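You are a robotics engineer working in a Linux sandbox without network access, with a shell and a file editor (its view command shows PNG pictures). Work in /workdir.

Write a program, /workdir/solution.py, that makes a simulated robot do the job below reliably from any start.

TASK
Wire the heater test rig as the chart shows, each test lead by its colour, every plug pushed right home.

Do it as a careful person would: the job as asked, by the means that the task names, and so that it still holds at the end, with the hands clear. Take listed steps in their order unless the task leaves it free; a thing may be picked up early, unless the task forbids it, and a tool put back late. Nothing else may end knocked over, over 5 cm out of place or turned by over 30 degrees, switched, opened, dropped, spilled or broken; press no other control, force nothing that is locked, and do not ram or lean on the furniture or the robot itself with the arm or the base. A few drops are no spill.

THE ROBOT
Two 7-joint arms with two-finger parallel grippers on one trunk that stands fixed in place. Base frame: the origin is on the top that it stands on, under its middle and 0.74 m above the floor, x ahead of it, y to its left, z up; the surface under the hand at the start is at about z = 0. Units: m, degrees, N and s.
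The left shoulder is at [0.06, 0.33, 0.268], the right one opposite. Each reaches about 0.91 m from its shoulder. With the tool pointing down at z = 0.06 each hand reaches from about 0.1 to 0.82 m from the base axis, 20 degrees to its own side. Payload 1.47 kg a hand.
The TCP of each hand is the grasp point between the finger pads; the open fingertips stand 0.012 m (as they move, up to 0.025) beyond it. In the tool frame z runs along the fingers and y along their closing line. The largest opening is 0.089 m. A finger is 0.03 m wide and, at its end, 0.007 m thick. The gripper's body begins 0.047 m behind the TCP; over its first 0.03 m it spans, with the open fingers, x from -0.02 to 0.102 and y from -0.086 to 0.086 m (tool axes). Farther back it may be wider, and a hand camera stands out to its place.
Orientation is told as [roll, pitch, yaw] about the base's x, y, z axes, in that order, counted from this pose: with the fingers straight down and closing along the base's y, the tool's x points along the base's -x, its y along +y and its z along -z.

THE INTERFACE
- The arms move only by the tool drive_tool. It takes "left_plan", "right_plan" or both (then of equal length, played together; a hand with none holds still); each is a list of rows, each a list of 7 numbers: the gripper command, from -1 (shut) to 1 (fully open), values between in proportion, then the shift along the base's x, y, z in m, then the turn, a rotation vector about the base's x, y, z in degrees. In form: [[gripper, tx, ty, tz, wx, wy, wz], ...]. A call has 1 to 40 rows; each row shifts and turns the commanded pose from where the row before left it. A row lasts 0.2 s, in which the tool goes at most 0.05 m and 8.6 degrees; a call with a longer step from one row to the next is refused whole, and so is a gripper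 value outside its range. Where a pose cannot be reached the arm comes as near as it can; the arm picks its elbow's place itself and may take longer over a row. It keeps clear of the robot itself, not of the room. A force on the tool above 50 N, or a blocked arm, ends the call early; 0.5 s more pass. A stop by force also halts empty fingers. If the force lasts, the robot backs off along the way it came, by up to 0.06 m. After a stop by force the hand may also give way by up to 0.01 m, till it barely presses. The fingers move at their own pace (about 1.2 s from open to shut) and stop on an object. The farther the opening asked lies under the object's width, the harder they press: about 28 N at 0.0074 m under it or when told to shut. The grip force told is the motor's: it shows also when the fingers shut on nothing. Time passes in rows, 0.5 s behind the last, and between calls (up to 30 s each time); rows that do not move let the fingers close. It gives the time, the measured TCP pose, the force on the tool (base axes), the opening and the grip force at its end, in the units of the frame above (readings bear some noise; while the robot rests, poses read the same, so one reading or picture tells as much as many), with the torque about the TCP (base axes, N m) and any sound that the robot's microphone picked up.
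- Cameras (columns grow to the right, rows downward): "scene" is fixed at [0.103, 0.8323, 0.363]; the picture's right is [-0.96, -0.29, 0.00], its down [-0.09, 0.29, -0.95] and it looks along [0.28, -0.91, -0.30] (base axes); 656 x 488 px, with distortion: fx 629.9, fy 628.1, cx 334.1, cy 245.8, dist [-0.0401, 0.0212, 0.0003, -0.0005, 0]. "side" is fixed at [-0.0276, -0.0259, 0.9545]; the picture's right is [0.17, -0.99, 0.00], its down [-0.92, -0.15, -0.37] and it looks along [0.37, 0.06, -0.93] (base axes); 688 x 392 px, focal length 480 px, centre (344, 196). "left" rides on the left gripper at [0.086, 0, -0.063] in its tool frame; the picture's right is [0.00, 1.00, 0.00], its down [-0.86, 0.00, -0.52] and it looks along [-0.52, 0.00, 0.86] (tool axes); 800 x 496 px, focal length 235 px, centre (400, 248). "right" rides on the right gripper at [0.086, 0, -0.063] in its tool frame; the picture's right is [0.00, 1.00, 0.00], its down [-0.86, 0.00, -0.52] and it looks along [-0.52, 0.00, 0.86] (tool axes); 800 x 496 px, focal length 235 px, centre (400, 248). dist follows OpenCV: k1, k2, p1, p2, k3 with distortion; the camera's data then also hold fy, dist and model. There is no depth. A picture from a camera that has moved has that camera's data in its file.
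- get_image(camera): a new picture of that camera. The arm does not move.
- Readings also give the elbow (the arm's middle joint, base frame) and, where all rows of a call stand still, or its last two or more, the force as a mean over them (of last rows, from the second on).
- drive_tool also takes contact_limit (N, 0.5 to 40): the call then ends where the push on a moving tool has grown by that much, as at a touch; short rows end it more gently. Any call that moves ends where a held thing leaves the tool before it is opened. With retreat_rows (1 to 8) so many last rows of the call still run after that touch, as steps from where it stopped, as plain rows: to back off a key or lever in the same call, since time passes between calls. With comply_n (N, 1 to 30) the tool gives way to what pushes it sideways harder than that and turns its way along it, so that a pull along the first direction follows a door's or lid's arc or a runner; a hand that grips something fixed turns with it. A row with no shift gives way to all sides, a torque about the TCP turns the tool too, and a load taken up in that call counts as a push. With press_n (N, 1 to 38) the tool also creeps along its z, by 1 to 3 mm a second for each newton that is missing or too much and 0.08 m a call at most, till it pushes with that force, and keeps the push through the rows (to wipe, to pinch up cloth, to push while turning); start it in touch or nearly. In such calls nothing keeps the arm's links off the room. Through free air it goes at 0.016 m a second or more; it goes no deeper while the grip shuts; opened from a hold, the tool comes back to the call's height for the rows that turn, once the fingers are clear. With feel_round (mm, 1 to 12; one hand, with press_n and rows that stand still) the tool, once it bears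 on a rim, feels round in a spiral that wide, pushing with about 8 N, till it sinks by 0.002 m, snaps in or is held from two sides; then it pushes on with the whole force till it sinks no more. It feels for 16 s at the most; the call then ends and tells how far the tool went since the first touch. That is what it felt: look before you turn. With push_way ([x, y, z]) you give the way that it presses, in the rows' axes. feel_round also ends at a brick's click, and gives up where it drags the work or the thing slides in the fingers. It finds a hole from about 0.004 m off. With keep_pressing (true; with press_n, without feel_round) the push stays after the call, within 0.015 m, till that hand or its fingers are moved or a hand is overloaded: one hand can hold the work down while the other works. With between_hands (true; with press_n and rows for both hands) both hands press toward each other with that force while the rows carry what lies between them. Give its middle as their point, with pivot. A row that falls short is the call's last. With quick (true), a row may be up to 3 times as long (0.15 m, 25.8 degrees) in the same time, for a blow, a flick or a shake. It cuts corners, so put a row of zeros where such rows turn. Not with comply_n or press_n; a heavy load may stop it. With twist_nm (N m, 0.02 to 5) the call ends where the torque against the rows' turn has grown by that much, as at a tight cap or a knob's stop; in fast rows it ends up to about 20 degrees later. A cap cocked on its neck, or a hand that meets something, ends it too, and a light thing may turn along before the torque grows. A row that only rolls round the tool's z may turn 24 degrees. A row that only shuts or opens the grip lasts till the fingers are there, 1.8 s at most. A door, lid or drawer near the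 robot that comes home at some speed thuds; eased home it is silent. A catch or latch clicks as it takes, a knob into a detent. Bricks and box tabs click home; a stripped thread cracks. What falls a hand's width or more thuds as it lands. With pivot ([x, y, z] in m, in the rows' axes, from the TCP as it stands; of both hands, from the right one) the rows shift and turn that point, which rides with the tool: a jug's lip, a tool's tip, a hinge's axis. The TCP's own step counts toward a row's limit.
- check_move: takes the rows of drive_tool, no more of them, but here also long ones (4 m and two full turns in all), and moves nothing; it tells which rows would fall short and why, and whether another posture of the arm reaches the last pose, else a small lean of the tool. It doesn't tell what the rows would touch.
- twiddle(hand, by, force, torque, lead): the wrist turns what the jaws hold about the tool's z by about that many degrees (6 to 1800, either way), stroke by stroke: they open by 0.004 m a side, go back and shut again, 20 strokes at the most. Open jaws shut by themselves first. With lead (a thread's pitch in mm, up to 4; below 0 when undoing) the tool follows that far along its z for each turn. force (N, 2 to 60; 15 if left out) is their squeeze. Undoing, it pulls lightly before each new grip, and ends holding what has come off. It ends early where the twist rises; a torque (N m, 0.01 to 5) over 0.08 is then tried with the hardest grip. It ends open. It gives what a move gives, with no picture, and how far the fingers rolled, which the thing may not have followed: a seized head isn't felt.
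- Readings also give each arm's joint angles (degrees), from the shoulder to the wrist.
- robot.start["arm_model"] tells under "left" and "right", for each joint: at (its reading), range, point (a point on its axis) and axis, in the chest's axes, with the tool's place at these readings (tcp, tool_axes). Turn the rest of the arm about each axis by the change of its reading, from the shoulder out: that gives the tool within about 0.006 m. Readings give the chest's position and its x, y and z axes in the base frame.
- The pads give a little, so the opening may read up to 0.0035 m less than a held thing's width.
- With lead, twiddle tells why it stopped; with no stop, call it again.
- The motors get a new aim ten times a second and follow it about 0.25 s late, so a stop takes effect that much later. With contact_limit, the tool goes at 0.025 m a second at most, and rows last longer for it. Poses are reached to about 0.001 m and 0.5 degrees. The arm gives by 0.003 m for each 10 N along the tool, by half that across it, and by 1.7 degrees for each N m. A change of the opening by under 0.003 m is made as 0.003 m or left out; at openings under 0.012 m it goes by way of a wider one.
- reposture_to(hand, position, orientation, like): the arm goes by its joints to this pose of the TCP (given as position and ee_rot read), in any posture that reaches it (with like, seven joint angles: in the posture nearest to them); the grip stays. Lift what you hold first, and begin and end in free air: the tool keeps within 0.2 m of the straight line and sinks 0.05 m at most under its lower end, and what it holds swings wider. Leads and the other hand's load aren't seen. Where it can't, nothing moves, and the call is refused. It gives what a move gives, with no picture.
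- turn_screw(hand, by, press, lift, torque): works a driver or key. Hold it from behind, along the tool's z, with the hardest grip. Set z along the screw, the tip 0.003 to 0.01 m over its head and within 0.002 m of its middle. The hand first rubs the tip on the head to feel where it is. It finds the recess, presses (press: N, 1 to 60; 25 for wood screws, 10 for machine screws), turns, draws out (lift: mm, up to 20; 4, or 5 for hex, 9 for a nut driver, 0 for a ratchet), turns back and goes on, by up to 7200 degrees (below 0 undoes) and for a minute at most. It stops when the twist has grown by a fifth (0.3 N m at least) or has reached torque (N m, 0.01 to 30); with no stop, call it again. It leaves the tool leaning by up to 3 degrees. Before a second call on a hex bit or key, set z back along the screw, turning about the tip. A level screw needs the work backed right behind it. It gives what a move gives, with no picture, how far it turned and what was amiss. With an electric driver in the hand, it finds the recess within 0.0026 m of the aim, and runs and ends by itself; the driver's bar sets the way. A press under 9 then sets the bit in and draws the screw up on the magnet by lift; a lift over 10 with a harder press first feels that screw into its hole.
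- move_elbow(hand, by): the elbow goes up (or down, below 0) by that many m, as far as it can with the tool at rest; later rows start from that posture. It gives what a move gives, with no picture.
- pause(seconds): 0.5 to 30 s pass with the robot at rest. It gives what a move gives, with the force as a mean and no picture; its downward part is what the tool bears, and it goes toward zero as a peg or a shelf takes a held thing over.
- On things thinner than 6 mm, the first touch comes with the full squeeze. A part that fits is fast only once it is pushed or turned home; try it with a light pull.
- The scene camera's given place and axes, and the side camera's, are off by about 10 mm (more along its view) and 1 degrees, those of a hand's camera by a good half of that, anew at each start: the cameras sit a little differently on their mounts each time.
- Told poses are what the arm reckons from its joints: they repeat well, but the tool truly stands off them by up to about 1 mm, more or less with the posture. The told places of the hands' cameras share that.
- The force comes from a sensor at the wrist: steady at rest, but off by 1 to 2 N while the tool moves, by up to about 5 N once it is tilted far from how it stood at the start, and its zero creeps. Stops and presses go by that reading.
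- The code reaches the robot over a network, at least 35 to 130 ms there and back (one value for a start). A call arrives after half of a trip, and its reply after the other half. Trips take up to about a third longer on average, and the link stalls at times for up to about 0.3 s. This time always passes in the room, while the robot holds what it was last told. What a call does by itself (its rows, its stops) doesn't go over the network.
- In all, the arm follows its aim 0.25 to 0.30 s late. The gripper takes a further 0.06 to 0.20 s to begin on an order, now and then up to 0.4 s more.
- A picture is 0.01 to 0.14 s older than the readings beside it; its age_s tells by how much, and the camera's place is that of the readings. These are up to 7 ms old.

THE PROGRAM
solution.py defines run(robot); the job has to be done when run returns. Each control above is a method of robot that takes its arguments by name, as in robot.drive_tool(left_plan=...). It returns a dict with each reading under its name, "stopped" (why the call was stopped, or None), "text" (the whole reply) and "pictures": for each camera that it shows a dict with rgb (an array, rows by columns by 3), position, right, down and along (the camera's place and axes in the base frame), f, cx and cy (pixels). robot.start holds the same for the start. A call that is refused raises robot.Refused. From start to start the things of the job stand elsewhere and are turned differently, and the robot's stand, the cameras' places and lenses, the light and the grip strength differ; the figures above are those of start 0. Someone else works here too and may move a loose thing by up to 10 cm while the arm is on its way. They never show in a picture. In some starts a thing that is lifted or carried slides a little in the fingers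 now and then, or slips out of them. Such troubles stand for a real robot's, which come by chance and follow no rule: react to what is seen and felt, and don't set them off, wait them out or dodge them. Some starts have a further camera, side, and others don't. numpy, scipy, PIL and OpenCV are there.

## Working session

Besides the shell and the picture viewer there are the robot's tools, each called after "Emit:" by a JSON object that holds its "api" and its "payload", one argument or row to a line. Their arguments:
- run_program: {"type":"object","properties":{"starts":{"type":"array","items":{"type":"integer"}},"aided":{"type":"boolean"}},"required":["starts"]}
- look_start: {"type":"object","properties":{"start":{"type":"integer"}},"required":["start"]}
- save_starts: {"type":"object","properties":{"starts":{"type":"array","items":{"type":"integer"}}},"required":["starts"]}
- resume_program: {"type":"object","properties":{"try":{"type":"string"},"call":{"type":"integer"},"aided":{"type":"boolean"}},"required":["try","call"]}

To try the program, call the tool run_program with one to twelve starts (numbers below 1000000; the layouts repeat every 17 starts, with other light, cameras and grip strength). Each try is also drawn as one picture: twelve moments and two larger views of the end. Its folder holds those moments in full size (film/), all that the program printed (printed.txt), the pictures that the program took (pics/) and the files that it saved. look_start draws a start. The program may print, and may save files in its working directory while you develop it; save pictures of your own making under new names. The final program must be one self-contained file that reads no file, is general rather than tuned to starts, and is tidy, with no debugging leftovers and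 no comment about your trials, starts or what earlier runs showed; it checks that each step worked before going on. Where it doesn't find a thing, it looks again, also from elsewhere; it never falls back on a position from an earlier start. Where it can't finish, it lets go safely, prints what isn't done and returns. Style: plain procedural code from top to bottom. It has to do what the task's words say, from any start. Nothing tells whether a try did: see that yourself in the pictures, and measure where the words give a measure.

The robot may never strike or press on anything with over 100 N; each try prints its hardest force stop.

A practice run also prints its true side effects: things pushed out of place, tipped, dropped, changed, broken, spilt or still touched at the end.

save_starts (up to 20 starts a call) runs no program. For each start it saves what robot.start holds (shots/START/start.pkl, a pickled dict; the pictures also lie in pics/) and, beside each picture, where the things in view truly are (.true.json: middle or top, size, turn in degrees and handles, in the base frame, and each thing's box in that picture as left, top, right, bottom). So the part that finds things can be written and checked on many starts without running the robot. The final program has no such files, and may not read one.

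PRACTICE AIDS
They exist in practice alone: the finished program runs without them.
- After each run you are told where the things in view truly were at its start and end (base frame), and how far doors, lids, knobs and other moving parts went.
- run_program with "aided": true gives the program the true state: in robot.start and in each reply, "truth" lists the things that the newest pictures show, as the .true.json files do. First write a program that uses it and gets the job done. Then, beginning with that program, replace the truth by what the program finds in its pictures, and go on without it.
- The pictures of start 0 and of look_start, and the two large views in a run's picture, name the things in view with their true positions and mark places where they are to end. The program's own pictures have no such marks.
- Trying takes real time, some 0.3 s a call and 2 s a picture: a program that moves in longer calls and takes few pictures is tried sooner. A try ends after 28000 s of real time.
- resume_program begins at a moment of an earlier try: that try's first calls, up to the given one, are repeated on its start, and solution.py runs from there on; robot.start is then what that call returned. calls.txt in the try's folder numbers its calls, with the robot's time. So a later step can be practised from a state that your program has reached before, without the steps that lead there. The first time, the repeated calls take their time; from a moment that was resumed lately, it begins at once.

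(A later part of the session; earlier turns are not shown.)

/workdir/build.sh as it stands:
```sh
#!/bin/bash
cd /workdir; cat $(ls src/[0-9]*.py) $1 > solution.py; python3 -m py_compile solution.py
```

Emit:
{"api": "run_program", "payload": {
  "starts": [5115,5132,5101,5103,5104,5106,5108,5109,5110,5113,5114,5116]
}}

```text
start 5115: the program ran to its end; ended at 1673 s after 830 calls; force stops 1, the hardest at 962 N; side effects: none; picture: runs/025_start5115/film.png
truly, at the start (base frame, m): white test lead middle [0.472, -0.319, 0.003]; white banana plug middle [0.383, -0.153, 0.006], turned 51.0 degrees; white banana plug middle [0.561, -0.486, 0.006], turned 150.0 degrees; brown test lead middle [0.359, -0.225, 0.003]; brown banana plug middle [0.271, -0.057, 0.006], turned 178.0 degrees; brown banana plug middle [0.448, -0.392, 0.006], turned 48.0 degrees; blue test lead middle [0.425, -0.399, 0.003]; blue banana plug middle [0.325, -0.239, 0.006], turned 71.0 degrees; blue banana plug middle [0.528, -0.557, 0.006], turned 159.0 degrees; yellow test lead middle [0.316, -0.254, 0.003]; yellow banana plug middle [0.223, -0.09, 0.006], turned -178.0 degrees; yellow banana plug middle [0.412, -0.418, 0.006], turned 64.0 degrees; red test lead middle [0.379, -0.467, 0.003]; red banana plug middle [0.276, -0.309, 0.006], turned 56.0 degrees; red banana plug middle [0.482, -0.626, 0.006], turned -179.0 degrees; knurled nut middle [0.14, 0.097, 0.091], turned -59.0 degrees
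truly, at the end (base frame, m): white test lead middle [0.396, -0.305, 0.013]; white banana plug middle [0.411, -0.166, 0.032], turned -14.0 degrees; white banana plug middle [0.526, -0.356, 0.032], turned 124.0 degrees; brown test lead middle [0.362, -0.194, 0.038]; brown banana plug middle [0.386, -0.125, 0.032], turned 103.0 degrees; brown banana plug middle [0.457, -0.243, 0.032], turned -60.0 degrees; blue test lead middle [0.313, -0.194, 0.015]; blue banana plug middle [0.433, -0.202, 0.032], turned 121.0 degrees; blue banana plug middle [0.365, -0.089, 0.032], turned 135.0 degrees; yellow test lead middle [0.452, -0.427, 0.015]; yellow banana plug middle [0.572, -0.433, 0.032], turned 89.0 degrees; yellow banana plug middle [0.504, -0.32, 0.032], turned -99.0 degrees; red test lead middle [0.429, -0.386, 0.015]; red banana plug middle [0.551, -0.397, 0.032], turned 121.0 degrees; red banana plug middle [0.479, -0.279, 0.032], turned 146.0 degrees

start 5132: the program ran to its end; ended at 1204 s after 584 calls; force stops 1, the hardest at 55 N; side effects: none; picture: runs/025_start5132/film.png
truly, at the start (base frame, m): white test lead middle [0.472, -0.319, 0.003]; white banana plug middle [0.383, -0.153, 0.006], turned 51.0 degrees; white banana plug middle [0.561, -0.486, 0.006], turned 150.0 degrees; brown test lead middle [0.359, -0.225, 0.003]; brown banana plug middle [0.271, -0.057, 0.006], turned 178.0 degrees; brown banana plug middle [0.448, -0.392, 0.006], turned 48.0 degrees; blue test lead middle [0.425, -0.399, 0.003]; blue banana plug middle [0.325, -0.239, 0.006], turned 71.0 degrees; blue banana plug middle [0.528, -0.557, 0.006], turned 159.0 degrees; yellow test lead middle [0.316, -0.254, 0.003]; yellow banana plug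 middle [0.223, -0.09, 0.006], turned -178.0 degrees; yellow banana plug middle [0.412, -0.418, 0.006], turned 64.0 degrees; red test lead middle [0.379, -0.467, 0.003]; red banana plug middle [0.276, -0.309, 0.006], turned 56.0 degrees; red banana plug middle [0.482, -0.626, 0.006], turned -179.0 degrees; wiring chart middle [0.657, -0.148, 0.133], turned -59.0 degrees
truly, at the end (base frame, m): white test lead middle [0.396, -0.306, 0.014]; white banana plug middle [0.411, -0.166, 0.032], turned -4.0 degrees; white banana plug middle [0.526, -0.356, 0.032], turned 127.0 degrees; brown test lead middle [0.333, -0.224, 0.014]; brown banana plug middle [0.386, -0.125, 0.032], turned 109.0 degrees; brown banana plug middle [0.458, -0.243, 0.032], turned 126.0 degrees; blue test lead middle [0.318, -0.204, 0.017]; blue banana plug middle [0.433, -0.202, 0.032], turned -59.0 degrees; blue banana plug middle [0.365, -0.089, 0.032], turned -82.0 degrees; yellow test lead middle [0.45, -0.424, 0.016]; yellow banana plug middle [0.572, -0.433, 0.032], turned 121.0 degrees; yellow banana plug middle [0.504, -0.32, 0.032], turned 121.0 degrees; red test lead middle [0.429, -0.386, 0.015]; red banana plug middle [0.55, -0.397, 0.032], turned 119.0 degrees; red banana plug middle [0.479, -0.279, 0.032], turned 156.0 degrees

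start 5101: the program ran to its end; ended at 1113 s after 557 calls; force stops 0; side effects: none; picture: runs/025_start5101/film.png
truly, at the start (base frame, m): white test lead middle [0.326, -0.192, 0.003]; white banana plug middle [0.351, -0.005, 0.006], turned 15.0 degrees; white banana plug middle [0.3, -0.379, 0.006], turned 114.0 degrees; brown test lead middle [0.309, -0.086, 0.003]; brown banana plug middle [0.344, 0.099, 0.006], turned 139.0 degrees; brown banana plug middle [0.275, -0.272, 0.006], turned 9.0 degrees; blue test lead middle [0.245, -0.234, 0.003]; blue banana plug middle [0.281, -0.049, 0.006], turned 30.0 degrees; blue banana plug middle [0.208, -0.42, 0.006], turned 134.0 degrees; yellow test lead middle [0.212, -0.045, 0.003]; yellow banana plug middle [0.201, 0.143, 0.006], turned 149.0 degrees; yellow banana plug middle [0.223, -0.234, 0.006], turned 9.0 degrees; red test lead middle [0.19, -0.046, 0.004]; red banana plug middle [0.247, 0.134, 0.006], turned 164.0 degrees; red banana plug middle [0.152, -0.23, 0.006], turned -5.0 degrees; wiring chart middle [0.594, -0.192, 0.133], turned -98.0 degrees
truly, at the end (base frame, m): white test lead middle [0.292, -0.155, 0.014]; white banana plug middle [0.391, -0.053, 0.032], turned -98.0 degrees; white banana plug middle [0.361, -0.273, 0.032], turned -108.0 degrees; brown test lead middle [0.289, -0.061, 0.016]; brown banana plug middle [0.379, -0.142, 0.032], turned 74.0 degrees; brown banana plug middle [0.398, -0.005, 0.032], turned 147.0 degrees; blue test lead middle [0.297, -0.016, 0.017]; blue banana plug middle [0.385, -0.094, 0.032], turned 60.0 degrees; blue banana plug middle [0.403, 0.037, 0.032], turned -87.0 degrees; yellow test lead middle [0.267, -0.304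, 0.019]; yellow banana plug middle [0.367, -0.231, 0.032], turned 69.0 degrees; yellow banana plug middle [0.35, -0.362, 0.032], turned 118.0 degrees; red test lead middle [0.267, -0.239, 0.015]; red banana plug middle [0.355, -0.32, 0.032], turned 82.0 degrees; red banana plug middle [0.374, -0.183, 0.032], turned 82.0 degrees

start 5103: the program ran to its end; ended at 1006 s after 511 calls; force stops 0; side effects: none; picture: runs/025_start5103/film.png
truly, at the start (base frame, m): white test lead middle [0.37, 0.047, 0.003]; white banana plug middle [0.359, 0.236, 0.006], turned 26.0 degrees; white banana plug middle [0.379, -0.142, 0.006], turned 125.0 degrees; brown test lead middle [0.322, -0.093, 0.003]; brown banana plug middle [0.312, 0.093, 0.006], turned 9.0 degrees; brown banana plug middle [0.339, -0.28, 0.006], turned 2.0 degrees; blue test lead middle [0.284, -0.079, 0.003]; blue banana plug middle [0.272, 0.11, 0.006], turned 45.0 degrees; blue banana plug middle [0.293, -0.267, 0.006], turned 148.0 degrees; yellow test lead middle [0.219, 0.041, 0.003]; yellow banana plug middle [0.168, 0.223, 0.006], turned 174.0 degrees; yellow banana plug middle [0.272, -0.141, 0.006], turned 41.0 degrees; red test lead middle [0.322, -0.007, 0.004]; red banana plug middle [0.33, 0.181, 0.006], turned 8.0 degrees; red banana plug middle [0.306, -0.196, 0.006], turned -169.0 degrees; wiring chart middle [0.614, 0.029, 0.133], turned -86.0 degrees
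truly, at the end (base frame, m): white test lead middle [0.314, -0.004, 0.014]; white banana plug middle [0.391, 0.112, 0.032], turned -50.0 degrees; white banana plug middle [0.405, -0.109, 0.032], turned 96.0 degrees; brown test lead middle [0.293, 0.086, 0.015]; brown banana plug middle [0.397, 0.023, 0.032], turned 40.0 degrees; brown banana plug middle [0.388, 0.16, 0.032], turned 115.0 degrees; blue test lead middle [0.291, 0.131, 0.015]; blue banana plug middle [0.394, 0.07, 0.032], turned 27.0 degrees; blue banana plug middle [0.386, 0.202, 0.032], turned 141.0 degrees; yellow test lead middle [0.307, -0.141, 0.015]; yellow banana plug middle [0.411, -0.199, 0.032], turned 75.0 degrees; yellow banana plug middle [0.403, -0.067, 0.032], turned 163.0 degrees; red test lead middle [0.305, -0.092, 0.015]; red banana plug middle [0.408, -0.157, 0.032], turned 76.0 degrees; red banana plug middle [0.4, -0.019, 0.032], turned 175.0 degrees

start 5104: the program ran to its end; ended at 1035 s after 535 calls; force stops 0; side effects: none; picture: runs/025_start5104/film.png
truly, at the start (base frame, m): white test lead middle [0.294, -0.19, 0.003]; white banana plug middle [0.32, -0.004, 0.006], turned 3.0 degrees; white banana plug middle [0.286, -0.379, 0.006], turned 85.0 degrees; brown test lead middle [0.283, -0.077, 0.003]; brown banana plug middle [0.309, 0.11, 0.006], turned 106.0 degrees; brown banana plug middle [0.259, -0.265, 0.006], turned 10.0 degrees; blue test lead middle [0.243, -0.014, 0.003]; blue banana plug middle [0.282, 0.171, 0.006], turned 36.0 degrees; blue banana plug middle [0.203, -0.198, 0.006], turned 126.0 degrees; yellow test lead middle [0.187, -0.116, 0.003]; yellow banana plug middle [0.21, 0.072, 0.006], turned 151.0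 degrees; yellow banana plug middle [0.166, -0.304, 0.006], turned 19.0 degrees; red test lead middle [0.142, 0.016, 0.003]; red banana plug middle [0.13, 0.204, 0.006], turned 27.0 degrees; red banana plug middle [0.152, -0.173, 0.006], turned 152.0 degrees; wiring chart middle [0.56, -0.157, 0.133], turned -97.0 degrees
truly, at the end (base frame, m): white test lead middle [0.257, -0.102, 0.013]; white banana plug middle [0.326, -0.222, 0.032], turned 79.0 degrees; white banana plug middle [0.354, -0.002, 0.032], turned 86.0 degrees; brown test lead middle [0.252, -0.009, 0.015]; brown banana plug middle [0.343, -0.091, 0.032], turned 64.0 degrees; brown banana plug middle [0.36, 0.046, 0.032], turned -165.0 degrees; blue test lead middle [0.257, 0.037, 0.017]; blue banana plug middle [0.365, 0.087, 0.032], turned 17.0 degrees; blue banana plug middle [0.349, -0.044, 0.032], turned -98.0 degrees; yellow test lead middle [0.231, -0.227, 0.014]; yellow banana plug middle [0.315, -0.312, 0.032], turned 70.0 degrees; yellow banana plug middle [0.331, -0.18, 0.032], turned -108.0 degrees; red test lead middle [0.23, -0.19, 0.017]; red banana plug middle [0.337, -0.133, 0.032], turned -107.0 degrees; red banana plug middle [0.32, -0.27, 0.032], turned -121.0 degrees

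start 5106: the program ran to its end; ended at 989 s after 500 calls; force stops 0; side effects: none; picture: runs/025_start5106/film.png
truly, at the start (base frame, m): white test lead middle [0.33, -0.069, 0.003]; white banana plug middle [0.369, 0.115, 0.006], turned 3.0 degrees; white banana plug middle [0.312, -0.257, 0.006], turned 138.0 degrees; brown test lead middle [0.285, -0.135, 0.003]; brown banana plug middle [0.317, 0.051, 0.006], turned 154.0 degrees; brown banana plug middle [0.26, -0.322, 0.006], turned 22.0 degrees; blue test lead middle [0.234, -0.163, 0.003]; blue banana plug middle [0.276, 0.021, 0.006], turned 35.0 degrees; blue banana plug middle [0.189, -0.347, 0.006], turned 125.0 degrees; yellow test lead middle [0.242, 0.06, 0.003]; yellow banana plug middle [0.279, 0.246, 0.006], turned 147.0 degrees; yellow banana plug middle [0.207, -0.125, 0.006], turned 14.0 degrees; red test lead middle [0.134, -0.007, 0.003]; red banana plug middle [0.207, 0.167, 0.006], turned 0.0 degrees; red banana plug middle [0.059, -0.18, 0.006], turned 126.0 degrees; wiring chart middle [0.571, -0.117, 0.133], turned -104.0 degrees
truly, at the end (base frame, m): white test lead middle [0.275, -0.045, 0.016]; white banana plug middle [0.332, -0.173, 0.032], turned 75.0 degrees; white banana plug middle [0.384, 0.043, 0.032], turned 77.0 degrees; brown test lead middle [0.284, 0.05, 0.014]; brown banana plug middle [0.363, -0.045, 0.032], turned -78.0 degrees; brown banana plug middle [0.395, 0.089, 0.032], turned 88.0 degrees; blue test lead middle [0.295, 0.091, 0.017]; blue banana plug middle [0.374, 0.002, 0.032], turned -18.0 degrees; blue banana plug middle [0.405, 0.13, 0.032], turned -104.0 degrees; yellow test lead middle [0.228, -0.178, 0.015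]; yellow banana plug middle [0.31, -0.26, 0.032], turned 70.0 degrees; yellow banana plug middle [0.341, -0.132, 0.032], turned 76.0 degrees; red test lead middle [0.24, -0.13, 0.017]; red banana plug middle [0.32, -0.22, 0.032], turned 64.0 degrees; red banana plug middle [0.353, -0.086, 0.032], turned 31.0 degrees

start 5108: the program ran to its end; ended at 1128 s after 565 calls; force stops 0; side effects: none; picture: runs/025_start5108/film.png
truly, at the start (base frame, m): white test lead middle [0.269, -0.18, 0.003]; white banana plug middle [0.298, 0.007, 0.006], turned 126.0 degrees; white banana plug middle [0.232, -0.365, 0.006], turned 171.0 degrees; brown test lead middle [0.231, -0.138, 0.003]; brown banana plug middle [0.263, 0.048, 0.006], turned -6.0 degrees; brown banana plug middle [0.202, -0.325, 0.006], turned 30.0 degrees; blue test lead middle [0.191, -0.156, 0.003]; blue banana plug middle [0.23, 0.029, 0.006], turned 36.0 degrees; blue banana plug middle [0.151, -0.341, 0.006], turned 127.0 degrees; yellow test lead middle [0.169, 0.038, 0.003]; yellow banana plug middle [0.183, 0.227, 0.006], turned 153.0 degrees; yellow banana plug middle [0.156, -0.15, 0.006], turned 21.0 degrees; red test lead middle [0.257, -0.04, 0.003]; red banana plug middle [0.271, 0.147, 0.006], turned 1.0 degrees; red banana plug middle [0.259, -0.227, 0.01], turned 174.0 degrees; wiring chart middle [0.523, -0.131, 0.133], turned -100.0 degrees
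truly, at the end (base frame, m): white test lead middle [0.223, -0.081, 0.016]; white banana plug middle [0.288, -0.202, 0.032], turned 78.0 degrees; white banana plug middle [0.327, 0.016, 0.032], turned 80.0 degrees; brown test lead middle [0.224, 0.011, 0.016]; brown banana plug middle [0.311, -0.072, 0.032], turned 62.0 degrees; brown banana plug middle [0.335, 0.064, 0.032], turned 107.0 degrees; blue test lead middle [0.232, 0.056, 0.016]; blue banana plug middle [0.342, 0.105, 0.032], turned 58.0 degrees; blue banana plug middle [0.319, -0.025, 0.032], turned 142.0 degrees; yellow test lead middle [0.187, -0.223, 0.023]; yellow banana plug middle [0.295, -0.161, 0.032], turned 55.0 degrees; yellow banana plug middle [0.272, -0.291, 0.032], turned -157.0 degrees; red test lead middle [0.195, -0.162, 0.016]; red banana plug middle [0.279, -0.249, 0.032], turned -100.0 degrees; red banana plug middle [0.303, -0.113, 0.032], turned -101.0 degrees

start 5109: the program ran to its end; ended at 1138 s after 574 calls; force stops 0; side effects: none; picture: runs/025_start5109/film.png
truly, at the start (base frame, m): white test lead middle [0.316, -0.168, 0.004]; white banana plug middle [0.317, 0.02, 0.006], turned 176.0 degrees; white banana plug middle [0.334, -0.357, 0.006], turned 3.0 degrees; brown test lead middle [0.335, -0.101, 0.007]; brown banana plug middle [0.35, 0.086, 0.006], turned 4.0 degrees; brown banana plug middle [0.302, -0.286, 0.006], turned 176.0 degrees; blue test lead middle [0.291, -0.078, 0.003]; blue banana plug middle [0.305, 0.11, 0.006], turned 36.0 degrees; blue banana plug middle [0.276, -0.267, 0.006], turned 142.0 degrees; yellow test lead middle [0.189, -0.043, 0.003]; yellow banana plug middle [0.153, 0.142, 0.006], turned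 170.0 degrees; yellow banana plug middle [0.226, -0.229, 0.006], turned 36.0 degrees; red test lead middle [0.164, -0.149, 0.003]; red banana plug middle [0.109, 0.031, 0.006], turned 64.0 degrees; red banana plug middle [0.188, -0.335, 0.006], turned 80.0 degrees; wiring chart middle [0.596, -0.102, 0.133], turned -89.0 degrees
truly, at the end (base frame, m): white test lead middle [0.291, -0.107, 0.014]; white banana plug middle [0.372, 0.006, 0.032], turned 81.0 degrees; white banana plug middle [0.378, -0.216, 0.032], turned 92.0 degrees; brown test lead middle [0.275, -0.021, 0.015]; brown banana plug middle [0.371, 0.054, 0.032], turned -88.0 degrees; brown banana plug middle [0.375, -0.084, 0.032], turned -89.0 degrees; blue test lead middle [0.272, 0.029, 0.015]; blue banana plug middle [0.37, 0.096, 0.032], turned 13.0 degrees; blue banana plug middle [0.373, -0.036, 0.032], turned 127.0 degrees; yellow test lead middle [0.279, -0.242, 0.014]; yellow banana plug middle [0.38, -0.306, 0.032], turned 75.0 degrees; yellow banana plug middle [0.377, -0.174, 0.032], turned -165.0 degrees; red test lead middle [0.279, -0.198, 0.017]; red banana plug middle [0.379, -0.264, 0.032], turned 71.0 degrees; red banana plug middle [0.376, -0.126, 0.032], turned -127.0 degrees

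start 5110: the program ran to its end; ended at 2476 s after 1300 calls; force stops 0; side effects: none; picture: runs/025_start5110/film.png
truly, at the start (base frame, m): white test lead middle [0.334, -0.008, 0.003]; white banana plug middle [0.384, 0.174, 0.006], turned 17.0 degrees; white banana plug middle [0.284, -0.191, 0.006], turned 72.0 degrees; brown test lead middle [0.282, -0.049, 0.003]; brown banana plug middle [0.355, 0.125, 0.006], turned 81.0 degrees; brown banana plug middle [0.228, -0.229, 0.006], turned 13.0 degrees; blue test lead middle [0.295, 0.063, 0.003]; blue banana plug middle [0.351, 0.244, 0.006], turned 40.0 degrees; blue banana plug middle [0.238, -0.117, 0.006], turned 108.0 degrees; yellow test lead middle [0.214, -0.029, 0.003]; yellow banana plug middle [0.267, 0.152, 0.006], turned 141.0 degrees; yellow banana plug middle [0.162, -0.211, 0.006], turned 9.0 degrees; red test lead middle [0.231, 0.094, 0.003]; red banana plug middle [0.297, 0.271, 0.006], turned 3.0 degrees; red banana plug middle [0.164, -0.082, 0.006], turned 128.0 degrees; scrap tray middle [0.472, 0.368, 0.013], turned -104.0 degrees
truly, at the end (base frame, m): white test lead middle [0.296, 0.036, 0.012]; white banana plug middle [0.348, -0.092, 0.032], turned 6.0 degrees; white banana plug middle [0.403, 0.123, 0.032], turned 78.0 degrees; brown test lead middle [0.261, 0.167, 0.009]; brown banana plug middle [0.208, 0.036, 0.006], turned 9.0 degrees; brown banana plug middle [0.415, 0.169, 0.032], turned 80.0 degrees; blue test lead middle [0.294, 0.063, 0.003]; blue banana plug middle [0.351, 0.243, 0.006], turned 19.0 degrees; blue banana plug middle [0.238, -0.117, 0.006], turned 84.0 degrees; yellow test lead middle [0.218, -0.028, 0.003];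 yellow banana plug middle [0.29, 0.147, 0.006], turned 113.0 degrees; yellow banana plug middle [0.163, -0.208, 0.006], turned 40.0 degrees; red test lead middle [0.272, 0.163, 0.007]; red banana plug middle [0.302, 0.33, 0.006], turned 145.0 degrees; red banana plug middle [0.373, 0.038, 0.031], turned 78.0 degrees
Not done: the blue plug is still missing from socket 1 from the left.
Not done: the blue plug is still missing from socket 4 from the left.
Not done: the brown plug is still missing from socket 5 from the left.
Not done: the red plug is still missing from socket 6 from the left.
Not done: the yellow plug is still missing from socket 7 from the left.
Not done: the red plug is still missing from socket 9 from the left.
Not done: the yellow plug is still missing from socket 10 from the left.

start 5113: the program ran to its end; ended at 1118 s after 537 calls; force stops 0; side effects: none; picture: runs/025_start5113/film.png
truly, at the start (base frame, m): white test lead middle [0.301, -0.124, 0.003]; white banana plug middle [0.321, 0.064, 0.006], turned 17.0 degrees; white banana plug middle [0.278, -0.311, 0.006], turned 115.0 degrees; brown test lead middle [0.293, 0.004, 0.003]; brown banana plug middle [0.335, 0.188, 0.006], turned 137.0 degrees; brown banana plug middle [0.252, -0.181, 0.006], turned 7.0 degrees; blue test lead middle [0.252, -0.068, 0.003]; blue banana plug middle [0.294, 0.116, 0.006], turned 35.0 degrees; blue banana plug middle [0.208, -0.252, 0.006], turned 125.0 degrees; yellow test lead middle [0.198, 0.042, 0.003]; yellow banana plug middle [0.285, 0.206, 0.006], turned 167.0 degrees; yellow banana plug middle [0.099, -0.118, 0.006], turned 122.0 degrees; red test lead middle [0.206, -0.042, 0.004]; red banana plug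 middle [0.197, 0.141, 0.006], turned -70.0 degrees; red banana plug middle [0.138, -0.212, 0.006], turned 136.0 degrees; wiring chart middle [0.573, -0.095, 0.133], turned -104.0 degrees
truly, at the end (base frame, m): white test lead middle [0.277, -0.021, 0.015]; white banana plug middle [0.333, -0.15, 0.032], turned 60.0 degrees; white banana plug middle [0.386, 0.066, 0.032], turned 152.0 degrees; brown test lead middle [0.284, 0.07, 0.017]; brown banana plug middle [0.364, -0.022, 0.032], turned 59.0 degrees; brown banana plug middle [0.397, 0.112, 0.032], turned 168.0 degrees; blue test lead middle [0.294, 0.113, 0.016]; blue banana plug middle [0.407, 0.153, 0.032], turned 61.0 degrees; blue banana plug middle [0.376, 0.025, 0.032], turned -165.0 degrees; yellow test lead middle [0.23, -0.152, 0.015]; yellow banana plug middle [0.311, -0.237, 0.032], turned 69.0 degrees; yellow banana plug middle [0.343, -0.109, 0.032], turned 86.0 degrees; red test lead middle [0.241, -0.106, 0.018]; red banana plug middle [0.321, -0.196, 0.032], turned 30.0 degrees; red banana plug middle [0.354, -0.062, 0.032], turned 68.0 degrees

start 5114: the program ran to its end; ended at 1093 s after 557 calls; force stops 0; side effects: none; picture: runs/025_start5114/film.png
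truly, at the start (base frame, m): white test lead middle [0.346, 0.012, 0.004]; white banana plug middle [0.308, 0.196, 0.006], turned 13.0 degrees; white banana plug middle [0.398, -0.17, 0.006], turned -77.0 degrees; brown test lead middle [0.365, -0.074, 0.003]; brown banana plug middle [0.336, 0.109, 0.006], turned -159.0 degrees; brown banana plug middle [0.365, -0.262, 0.006], turned 22.0 degrees; blue test lead middle [0.277, -0.057, 0.003]; blue banana plug middle [0.264, 0.132, 0.006], turned 61.0 degrees; blue banana plug middle [0.291, -0.245, 0.006], turned 129.0 degrees; yellow test lead middle [0.251, 0.089, 0.003]; yellow banana plug middle [0.263, 0.278, 0.006], turned 153.0 degrees; yellow banana plug middle [0.241, -0.1, 0.006], turned 23.0 degrees; red test lead middle [0.205, -0.072, 0.003]; red banana plug middle [0.163, 0.112, 0.006], turned 36.0 degrees; red banana plug middle [0.244, -0.257, 0.006], turned 161.0 degrees; wiring chart middle [0.595, 0.005, 0.133], turned -82.0 degrees
truly, at the end (base frame, m): white test lead middle [0.294, -0.036, 0.013]; white banana plug middle [0.392, -0.135, 0.032], turned 94.0 degrees; white banana plug middle [0.362, 0.085, 0.032], turned 98.0 degrees; brown test lead middle [0.27, 0.058, 0.023]; brown banana plug middle [0.356, 0.133, 0.032], turned -97.0 degrees; brown banana plug middle [0.375, -0.004, 0.032], turned -82.0 degrees; blue test lead middle [0.262, 0.095, 0.015]; blue banana plug middle [0.368, 0.043, 0.032], turned 78.0 degrees; blue banana plug middle [0.35, 0.174, 0.032], turned 123.0 degrees; yellow test lead middle [0.298, -0.171, 0.015]; yellow banana plug middle [0.387, -0.093, 0.032], turned 74.0 degrees; yellow banana plug middle [0.404, -0.224, 0.032], turned -120.0 degrees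; red test lead middle [0.291, -0.127, 0.017]; red banana plug middle [0.399, -0.183, 0.032], turned 91.0 degrees; red banana plug middle [0.38, -0.046, 0.032], turned -134.0 degrees

start 5116: the program ran to its end; ended at 1009 s after 497 calls; force stops 0; side effects: none; picture: runs/025_start5116/film.png
truly, at the start (base frame, m): white test lead middle [0.361, 0.062, 0.003]; white banana plug middle [0.365, 0.251, 0.006], turned 22.0 degrees; white banana plug middle [0.357, -0.127, 0.006], turned 121.0 degrees; brown test lead middle [0.328, 0.077, 0.003]; brown banana plug middle [0.333, 0.266, 0.006], turned 148.0 degrees; brown banana plug middle [0.324, -0.112, 0.006], turned 18.0 degrees; blue test lead middle [0.395, -0.073, 0.003]; blue banana plug middle [0.379, 0.115, 0.006], turned 51.0 degrees; blue banana plug middle [0.409, -0.262, 0.006], turned 152.0 degrees; yellow test lead middle [0.255, 0.124, 0.003]; yellow banana plug middle [0.255, 0.313, 0.006], turned 158.0 degrees; yellow banana plug middle [0.257, -0.065, 0.006], turned 26.0 degrees; red test lead middle [0.172, 0.065, 0.003]; red banana plug middle [0.203, 0.251, 0.006], turned 14.0 degrees; red banana plug middle [0.139, -0.121, 0.006], turned 139.0 degrees; wiring chart middle [0.617, 0.064, 0.133], turned -90.0 degrees
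truly, at the end (base frame, m): white test lead middle [0.315, 0.042, 0.015]; white banana plug middle [0.397, -0.07, 0.032], turned 88.0 degrees; white banana plug middle [0.401, 0.151, 0.032], turned 92.0 degrees; brown test lead middle [0.303, 0.132, 0.014]; brown banana plug middle [0.402, 0.2, 0.032], turned 30.0 degrees; brown banana plug middle [0.399, 0.062, 0.032], turned -92.0 degrees; blue test lead middle [0.303, 0.181, 0.015]; blue banana plug middle [0.4, 0.11, 0.032], turned -6.0 degrees; blue banana plug middle [0.402, 0.242, 0.032], turned 101.0 degrees; yellow test lead middle [0.298, -0.093, 0.015]; yellow banana plug middle [0.398, -0.028, 0.032], turned 58.0 degrees; yellow banana plug middle [0.396, -0.16, 0.032], turned -115.0 degrees; red test lead middle [0.299, -0.048, 0.016]; red banana plug middle [0.396, -0.118, 0.032], turned 9.0 degrees; red banana plug middle [0.399, 0.02, 0.032], turned 113.0 degrees
```

```bash
cd /workdir && for s in 5115 5132 5110; do d=runs/025_start$s; ls $d | tr '\n' ' '; awk 'NF>4' $d/calls.txt | head -5; echo; done; cat > pl.py <<'E'
import sys,glob,json
d='runs/'+sys.argv[1]
fs=[f for f in sorted(glob.glob(d+'/pics/*.json'),key=lambda f:int(f.split('/')[-1].split('_')[0])) if '/000_' not in f]
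cs=[l.split() for l in open(d+'/calls.txt') if 'get_image' in l]
print(' '.join('%s%s=c%s@%d'%(f.split('/')[-1].split('_')[0],f.split('_')[-1][0].upper(),c[0],float(c[1])) for f,c in list(zip(fs,cs))[int(sys.argv[2]):int(sys.argv[3])]))
E
cat > pm.py <<'E'
import sys,glob
from PIL import Image, ImageDraw
d='runs/'+sys.argv[1]+'/pics/'; ns=sys.argv[2].split(','); w=int(sys.argv[3]) if len(sys.argv)>3 else 480; h=w*496//800; c=1440//w
W=Image.new('RGB',(w*c,h*-(-len(ns)//c)))
for i,n in enumerate(ns):
    im=Image.open(glob.glob(d+'%03d_*.png'%int(n))[0]).convert('RGB').resize((w,h),Image.LANCZOS); ImageDraw.Draw(im).text((5,5),n,fill=(0,255,0)); W.paste(im,(w*(i%c),h*(i//c)))
W.save('v/a.png')
E
python3 pl.py 025_start5110 0 34
```

```text
calls.txt film film.png pics printed.txt solution.py 
calls.txt film film.png pics printed.txt solution.py 
calls.txt film film.png pics printed.txt solution.py 
007L=c6@8 013L=c11@13 019L=c16@18 024L=c20@22 033L=c28@32 042L=c35@40 048L=c40@45 056R=c46@56 062R=c51@61 068R=c56@66 072R=c60@70 080R=c66@77 086R=c71@82 095L=c78@101 148L=c120@198 155R=c126@209 185R=c152@269 193L=c159@287 240L=c200@390 246R=c206@401 257R=c216@415 261R=c220@423 264R=c223@425 275R=c233@439 279R=c237@446 283R=c241@450 302R=c258@484 306R=c262@491 331R=c285@547 337L=c291@558 353L=c306@578 357L=c310@584 360L=c313@586 363L=c316@588
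```

```bash
cd /workdir && python3 pm.py 025_start5110 185,240,246,257,264,275,283,302,306
```

```text
(no output)
```

View /workdir/v/a.png

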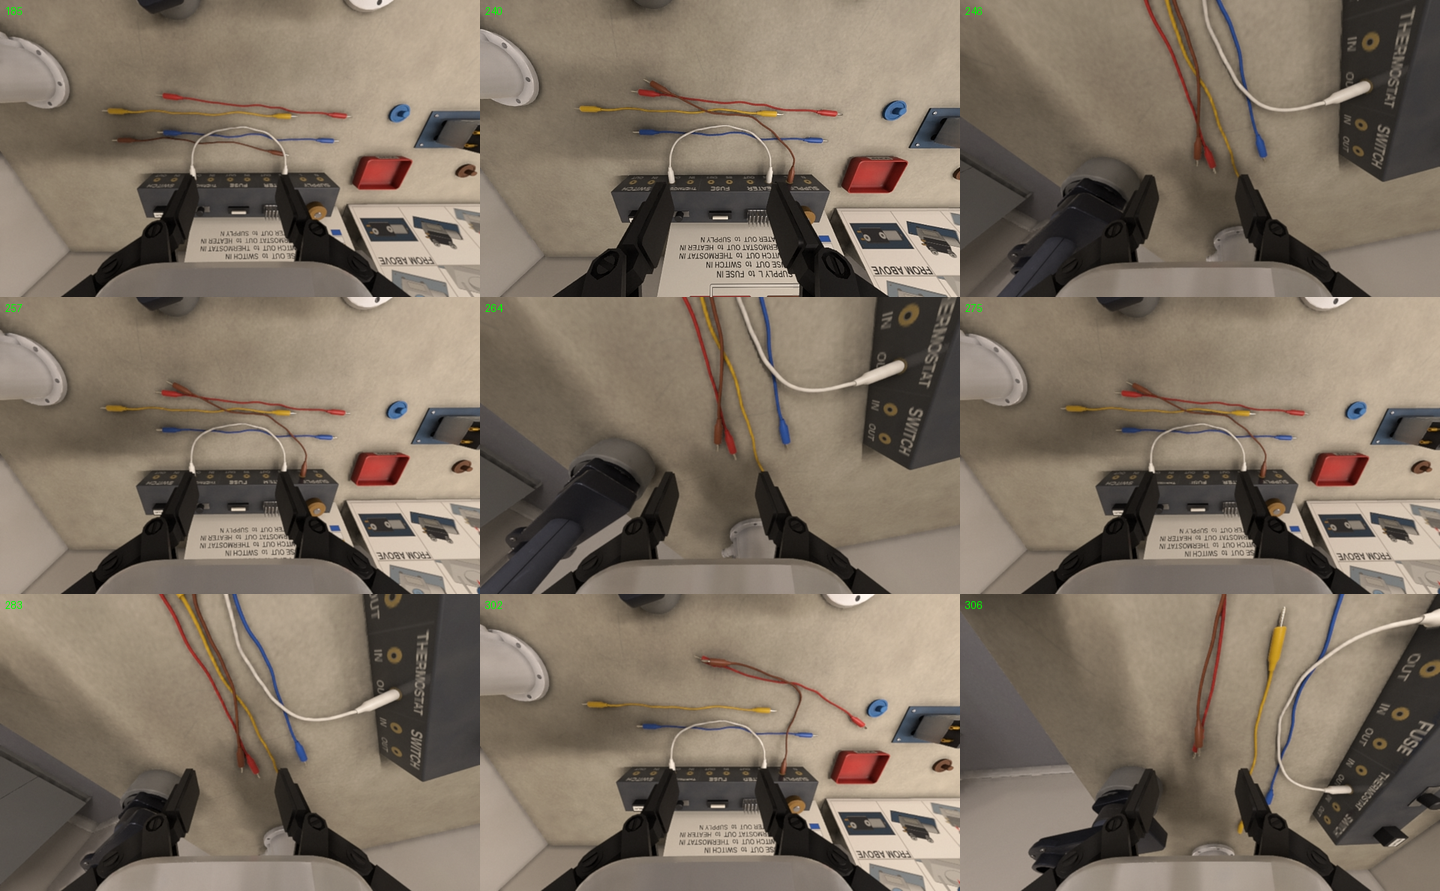

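```bash
cd /workdir && python3 pm.py 025_start5110 331,337,353 && python3 pl.py 025_start5115 12 70; python3 pl.py 025_start5132 12 70; ./build.sh src/x_log.py
```

```text
077R=c59@82 082R=c63@95 144R=c113@211 152L=c120@230 187R=c151@290 192R=c155@297 237R=c195@404 242R=c199@411 257R=c213@437 261R=c217@445 276R=c231@473 280R=c235@479 285R=c239@489 289R=c243@500 293R=c247@506 323R=c275@559 328R=c279@570 374R=c322@682 378R=c326@689 395R=c342@721 402L=c349@736 420R=c366@770 428L=c373@786 447R=c391@825 451R=c395@830 455R=c399@840 462L=c406@852 482R=c425@890 489L=c432@905 494L=c437@911 499L=c442@917 517R=c459@952 521R=c463@956 542R=c483@998 546R=c487@1004 550R=c491@1009 565R=c505@1035 569R=c509@1039 656R=c593@1195 660R=c597@1201 702R=c638@1286 706R=c642@1296 747R=c682@1395 752R=c686@1401 770R=c704@1434 774R=c708@1440 804R=c737@1489 808R=c741@1498 850R=c782@1594 854R=c786@1599 881R=c812@1647 886R=c817@1658 891R=c822@1664
077R=c59@81 082R=c63@94 151R=c117@210 159L=c124@229 194R=c154@292 198R=c158@299 245R=c199@406 249R=c203@414 264R=c217@440 268R=c221@445 281R=c233@463 285R=c237@471 300R=c251@498 304R=c255@504 336R=c284@568 340R=c288@579 383R=c328@676 387R=c332@682 405R=c349@718 412L=c356@734 446R=c388@798 450R=c392@807 491R=c431@895 495R=c435@901 513R=c452@932 517R=c456@938 549R=c487@1003 553R=c491@1013 595R=c531@1108 599R=c535@1113 629R=c564@1179 634R=c569@1189 639R=c574@1195
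```

View /workdir/v/a.png

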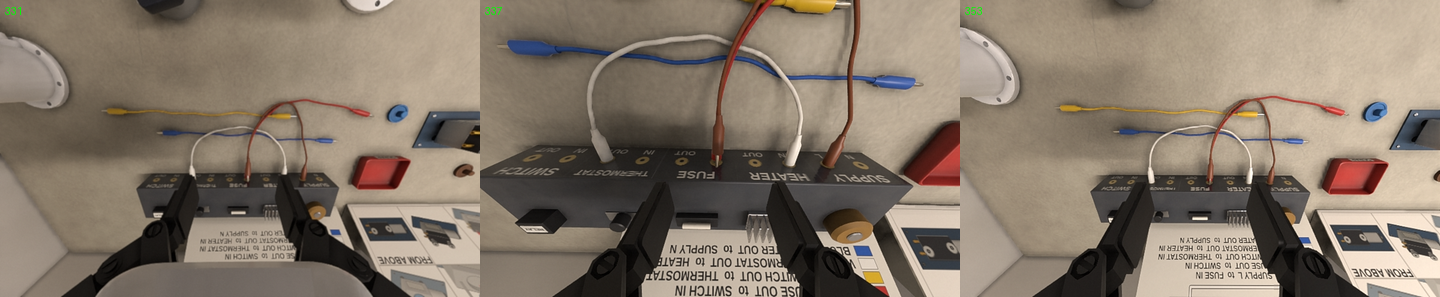

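Emit:
{"api": "run_program", "payload": {
  "starts": [5115,5132]
}}

```text
start 5115: the program ran to its end; ended at 1153 s after 561 calls; force stops 0; side effects: none; picture: runs/026_start5115/film.png
truly, at the start (base frame, m): white test lead middle [0.472, -0.319, 0.003]; white banana plug middle [0.383, -0.153, 0.006], turned 51.0 degrees; white banana plug middle [0.561, -0.486, 0.006], turned 150.0 degrees; brown test lead middle [0.359, -0.225, 0.003]; brown banana plug middle [0.271, -0.057, 0.006], turned 178.0 degrees; brown banana plug middle [0.448, -0.392, 0.006], turned 48.0 degrees; blue test lead middle [0.425, -0.399, 0.003]; blue banana plug middle [0.325, -0.239, 0.006], turned 71.0 degrees; blue banana plug middle [0.528, -0.557, 0.006], turned 159.0 degrees; yellow test lead middle [0.316, -0.254, 0.003]; yellow banana plug middle [0.223, -0.09, 0.006], turned -178.0 degrees; yellow banana plug middle [0.412, -0.418, 0.006], turned 64.0 degrees; red test lead middle [0.379, -0.467, 0.003]; red banana plug middle [0.276, -0.309, 0.006], turned 56.0 degrees; red banana plug middle [0.482, -0.626, 0.006], turned -179.0 degrees; knurled nut middle [0.14, 0.097, 0.091], turned -59.0 degrees
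truly, at the end (base frame, m): white test lead middle [0.396, -0.306, 0.014]; white banana plug middle [0.411, -0.166, 0.032], turned 53.0 degrees; white banana plug middle [0.526, -0.356, 0.032], turned 125.0 degrees; brown test lead middle [0.333, -0.224, 0.014]; brown banana plug middle [0.386, -0.125, 0.032], turned 111.0 degrees; brown banana plug middle [0.458, -0.243, 0.032], turned -61.0 degrees; blue test lead middle [0.313, -0.193, 0.016]; blue banana plug middle [0.433, -0.202, 0.032], turned 124.0 degrees; blue banana plug middle [0.365, -0.089, 0.032], turned 151.0 degrees; yellow test lead middle [0.452, -0.427, 0.015]; yellow banana plug middle [0.572, -0.433, 0.032], turned 98.0 degrees; yellow banana plug middle [0.504, -0.32, 0.032], turned 142.0 degrees; red test lead middle [0.429, -0.387, 0.015]; red banana plug middle [0.551, -0.397, 0.032], turned 121.0 degrees; red banana plug middle [0.479, -0.279, 0.032], turned -176.0 degrees

start 5132: the program ran to its end; ended at 1308 s after 621 calls; force stops 0; side effects: none; picture: runs/026_start5132/film.png
truly, at the start (base frame, m): white test lead middle [0.472, -0.319, 0.003]; white banana plug middle [0.383, -0.153, 0.006], turned 51.0 degrees; white banana plug middle [0.561, -0.486, 0.006], turned 150.0 degrees; brown test lead middle [0.359, -0.225, 0.003]; brown banana plug middle [0.271, -0.057, 0.006], turned 178.0 degrees; brown banana plug middle [0.448, -0.392, 0.006], turned 48.0 degrees; blue test lead middle [0.425, -0.399, 0.003]; blue banana plug middle [0.325, -0.239, 0.006], turned 71.0 degrees; blue banana plug middle [0.528, -0.557, 0.006], turned 159.0 degrees; yellow test lead middle [0.316, -0.254, 0.003]; yellow banana plug middle [0.223, -0.09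, 0.006], turned -178.0 degrees; yellow banana plug middle [0.412, -0.418, 0.006], turned 64.0 degrees; red test lead middle [0.379, -0.467, 0.003]; red banana plug middle [0.276, -0.309, 0.006], turned 56.0 degrees; red banana plug middle [0.482, -0.626, 0.006], turned -179.0 degrees; wiring chart middle [0.657, -0.148, 0.133], turned -59.0 degrees
truly, at the end (base frame, m): white test lead middle [0.396, -0.306, 0.014]; white banana plug middle [0.411, -0.166, 0.032], turned 75.0 degrees; white banana plug middle [0.526, -0.356, 0.032], turned 126.0 degrees; brown test lead middle [0.332, -0.222, 0.016]; brown banana plug middle [0.386, -0.125, 0.032], turned 115.0 degrees; brown banana plug middle [0.458, -0.243, 0.032], turned 129.0 degrees; blue test lead middle [0.32, -0.206, 0.017]; blue banana plug middle [0.433, -0.202, 0.032], turned -59.0 degrees; blue banana plug middle [0.365, -0.089, 0.032], turned -76.0 degrees; yellow test lead middle [0.45, -0.424, 0.015]; yellow banana plug middle [0.572, -0.434, 0.032], turned 118.0 degrees; yellow banana plug middle [0.504, -0.32, 0.032], turned 135.0 degrees; red test lead middle [0.429, -0.386, 0.015]; red banana plug middle [0.551, -0.397, 0.032], turned 121.0 degrees; red banana plug middle [0.479, -0.279, 0.032], turned 141.0 degrees
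```

```bash
cd /workdir && python3 pm.py 025_start5115 276,280,285,293,374,395,420,447,482,517,542,565,569,656,747,770 360
```

```text
(no output)
```

View /workdir/v/a.png

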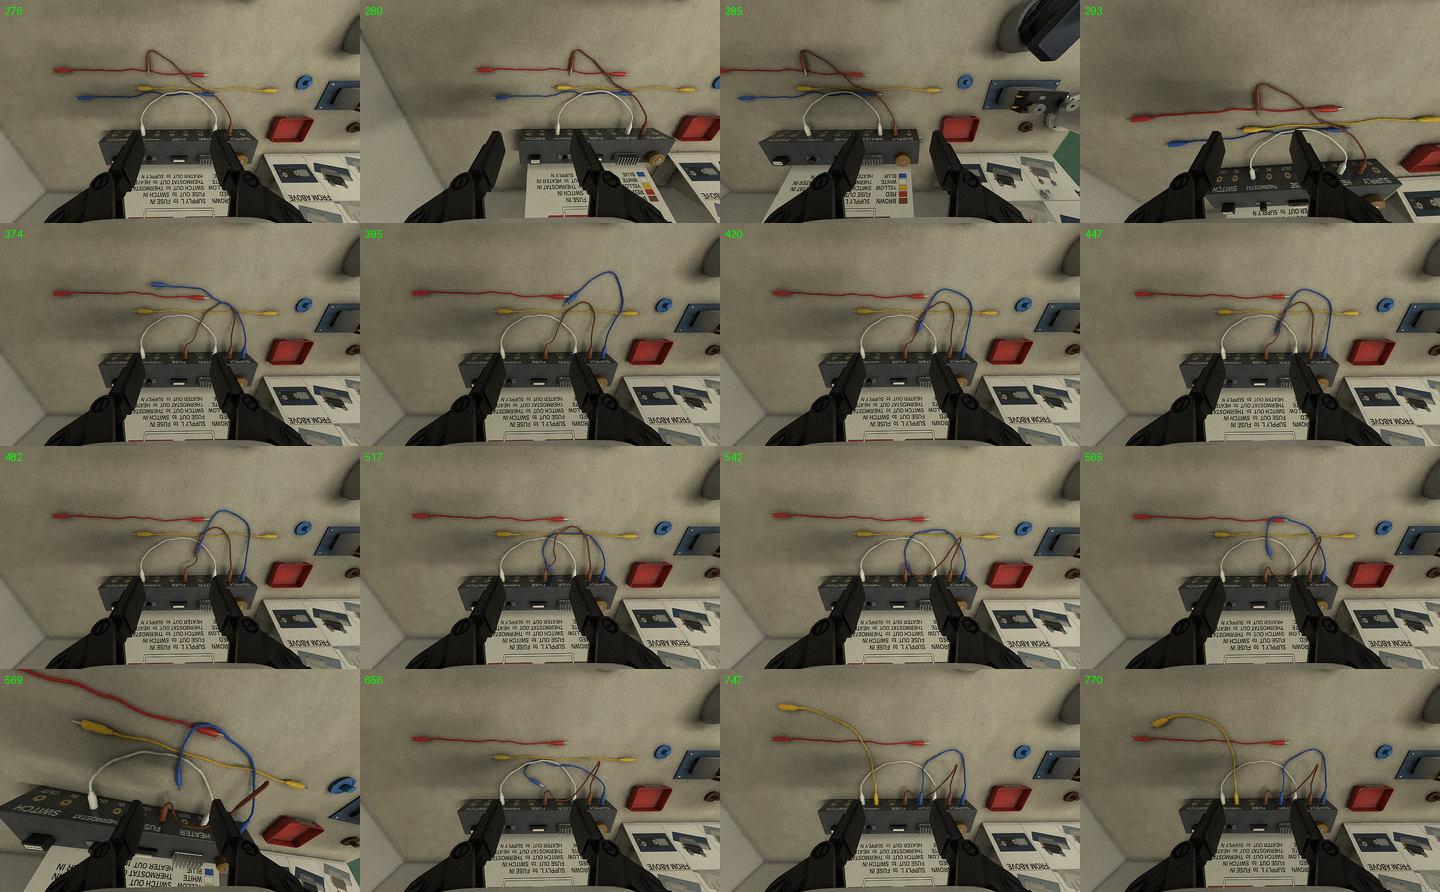

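```bash
cd /workdir && ls runs/025_start5115/film runs/025_start5132/film | tr '\n' ' '; cat > ct.sh <<'E'
#!/bin/bash
awk -v a=$2 -v b=$3 '{if($1>=a&&$1<=b) printf "%s%s%.1f ", ($1%5==0?"["$1"]":""), substr($4,1,1), $2-t; t=$2} END{print ""}' runs/$1/calls.txt
E
chmod +x ct.sh; echo; ./ct.sh 025_start5115 463 593; cat > probe_reply.py <<'E'
def run(robot):
    r = robot.start
    print(r["time_s"], r["stopped"], [(r[h + "_position"], r[h + "_ee_rot"], r[h + "_wrist_force"], r[h + "_finger_gap"]) for h in ("left", "right")])
E
cp probe_reply.py solution.py
```

```text
runs/025_start5115/film: 00_0s.png 01_47s.png 02_93s.png 03_158s.png 04_262s.png 05_410s.png 06_570s.png 07_784s.png 08_968s.png 09_1195s.png 10_1399s.png 11_1673s.png  runs/025_start5132/film: 00_0s.png 01_35s.png 02_76s.png 03_136s.png 04_195s.png 05_276s.png 06_386s.png 07_540s.png 08_701s.png 09_873s.png 10_1031s.png 11_1204s.png 
g0.1 d1.7 [465]d1.4 d3.4 d1.4 d3.2 d3.3 [470]d3.4 d3.1 d0.8 d3.2 d3.1 [475]d3.1 d3.2 d1.2 d1.4 d1.4 [480]r1.3 d1.5 p1.1 g0.1 r3.1 [485]d1.0 p1.1 g0.0 r3.0 d1.3 [490]p1.1 g0.0 d1.8 d2.0 d3.4 [495]d1.4 d3.2 d2.9 d3.2 d1.2 [500]d1.5 d1.2 r1.2 d1.5 p1.1 [505]g0.1 r2.3 d1.2 p1.1 g0.1 [510]d1.8 d1.4 d3.2 d1.5 d3.1 [515]d3.0 d2.4 d2.3 d3.2 d1.0 [520]d1.0 d1.0 d1.0 d1.1 d2.6 [525]d2.6 d2.6 d1.2 d1.6 d1.4 [530]d1.2 d1.0 d1.1 d1.0 d1.0 [535]d2.6 d2.6 d2.6 d2.6 d2.6 [540]d2.6 d2.7 d2.5 d1.3 d1.2 [545]d1.0 d1.2 d1.2 d1.0 d1.0 [550]d1.0 d1.1 d1.0 d1.0 d1.0 [555]d2.6 d1.0 d2.6 d2.6 d2.6 [560]d1.4 d1.4 d1.8 d1.4 d1.1 [565]d1.0 d1.0 d2.6 d2.6 d2.6 [570]d2.6 d2.6 d2.6 d2.6 d2.6 [575]d2.6 d2.7 d2.6 d1.8 d1.2 [580]d1.6 d1.4 d2.8 d2.3 d2.4 [585]d2.5 d3.2 d1.7 d1.4 d1.2 [590]r2.4 d1.5 p1.1 g0.1 
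```

Emit:
{"api": "resume_program", "payload": {
  "try": "025_start5115",
  "call": 459
}}

```text
start 5115: the program ran to its end; ended at 966 s after 0 calls; force stops 1, the hardest at 54 N; side effects: none; picture: runs/027_start5115/film.png
truly, at the start (base frame, m): white test lead middle [0.472, -0.319, 0.003]; white banana plug middle [0.383, -0.153, 0.006], turned 51.0 degrees; white banana plug middle [0.561, -0.486, 0.006], turned 150.0 degrees; brown test lead middle [0.359, -0.225, 0.003]; brown banana plug middle [0.271, -0.057, 0.006], turned 178.0 degrees; brown banana plug middle [0.448, -0.392, 0.006], turned 48.0 degrees; blue test lead middle [0.425, -0.399, 0.003]; blue banana plug middle [0.325, -0.239, 0.006], turned 71.0 degrees; blue banana plug middle [0.528, -0.557, 0.006], turned 159.0 degrees; yellow test lead middle [0.316, -0.254, 0.003]; yellow banana plug middle [0.223, -0.09, 0.006], turned -178.0 degrees; yellow banana plug middle [0.412, -0.418, 0.006], turned 64.0 degrees; red test lead middle [0.379, -0.467, 0.003]; red banana plug middle [0.276, -0.309, 0.006], turned 56.0 degrees; red banana plug middle [0.482, -0.626, 0.006], turned -179.0 degrees; knurled nut middle [0.14, 0.097, 0.091], turned -59.0 degrees
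truly, at the end (base frame, m): white test lead middle [0.394, -0.302, 0.013]; white banana plug middle [0.411, -0.166, 0.032], turned 82.0 degrees; white banana plug middle [0.526, -0.356, 0.032], turned 126.0 degrees; brown test lead middle [0.289, -0.258, 0.008]; brown banana plug middle [0.386, -0.125, 0.032], turned 113.0 degrees; brown banana plug middle [0.327, -0.419, 0.006], turned -132.0 degrees; blue test lead middle [0.286, -0.241, 0.011]; blue banana plug middle [0.299, -0.424, 0.006], turned 31.0 degrees; blue banana plug middle [0.364, -0.089, 0.032], turned -70.0 degrees; yellow test lead middle [0.311, -0.246, 0.003]; yellow banana plug middle [0.218, -0.081, 0.006], turned 137.0 degrees; yellow banana plug middle [0.406, -0.409, 0.006], turned 41.0 degrees; red test lead middle [0.384, -0.461, 0.003]; red banana plug middle [0.297, -0.293, 0.006], turned 25.0 degrees; red banana plug middle [0.48, -0.624, 0.006], turned -159.0 degrees; wiring chart middle [0.657, -0.148, 0.133], turned -59.0 degrees
965.6 None [([0.3202, 0.3302, 0.61], [0.1, -0.1, 45.0], [0.0, -0.1, 0.2], 0.0699), ([0.3761, -0.3173, 0.24], [-0.1, 8.9, 31.4], [0.9, 0.1, -0.1], 0.0699)]
```

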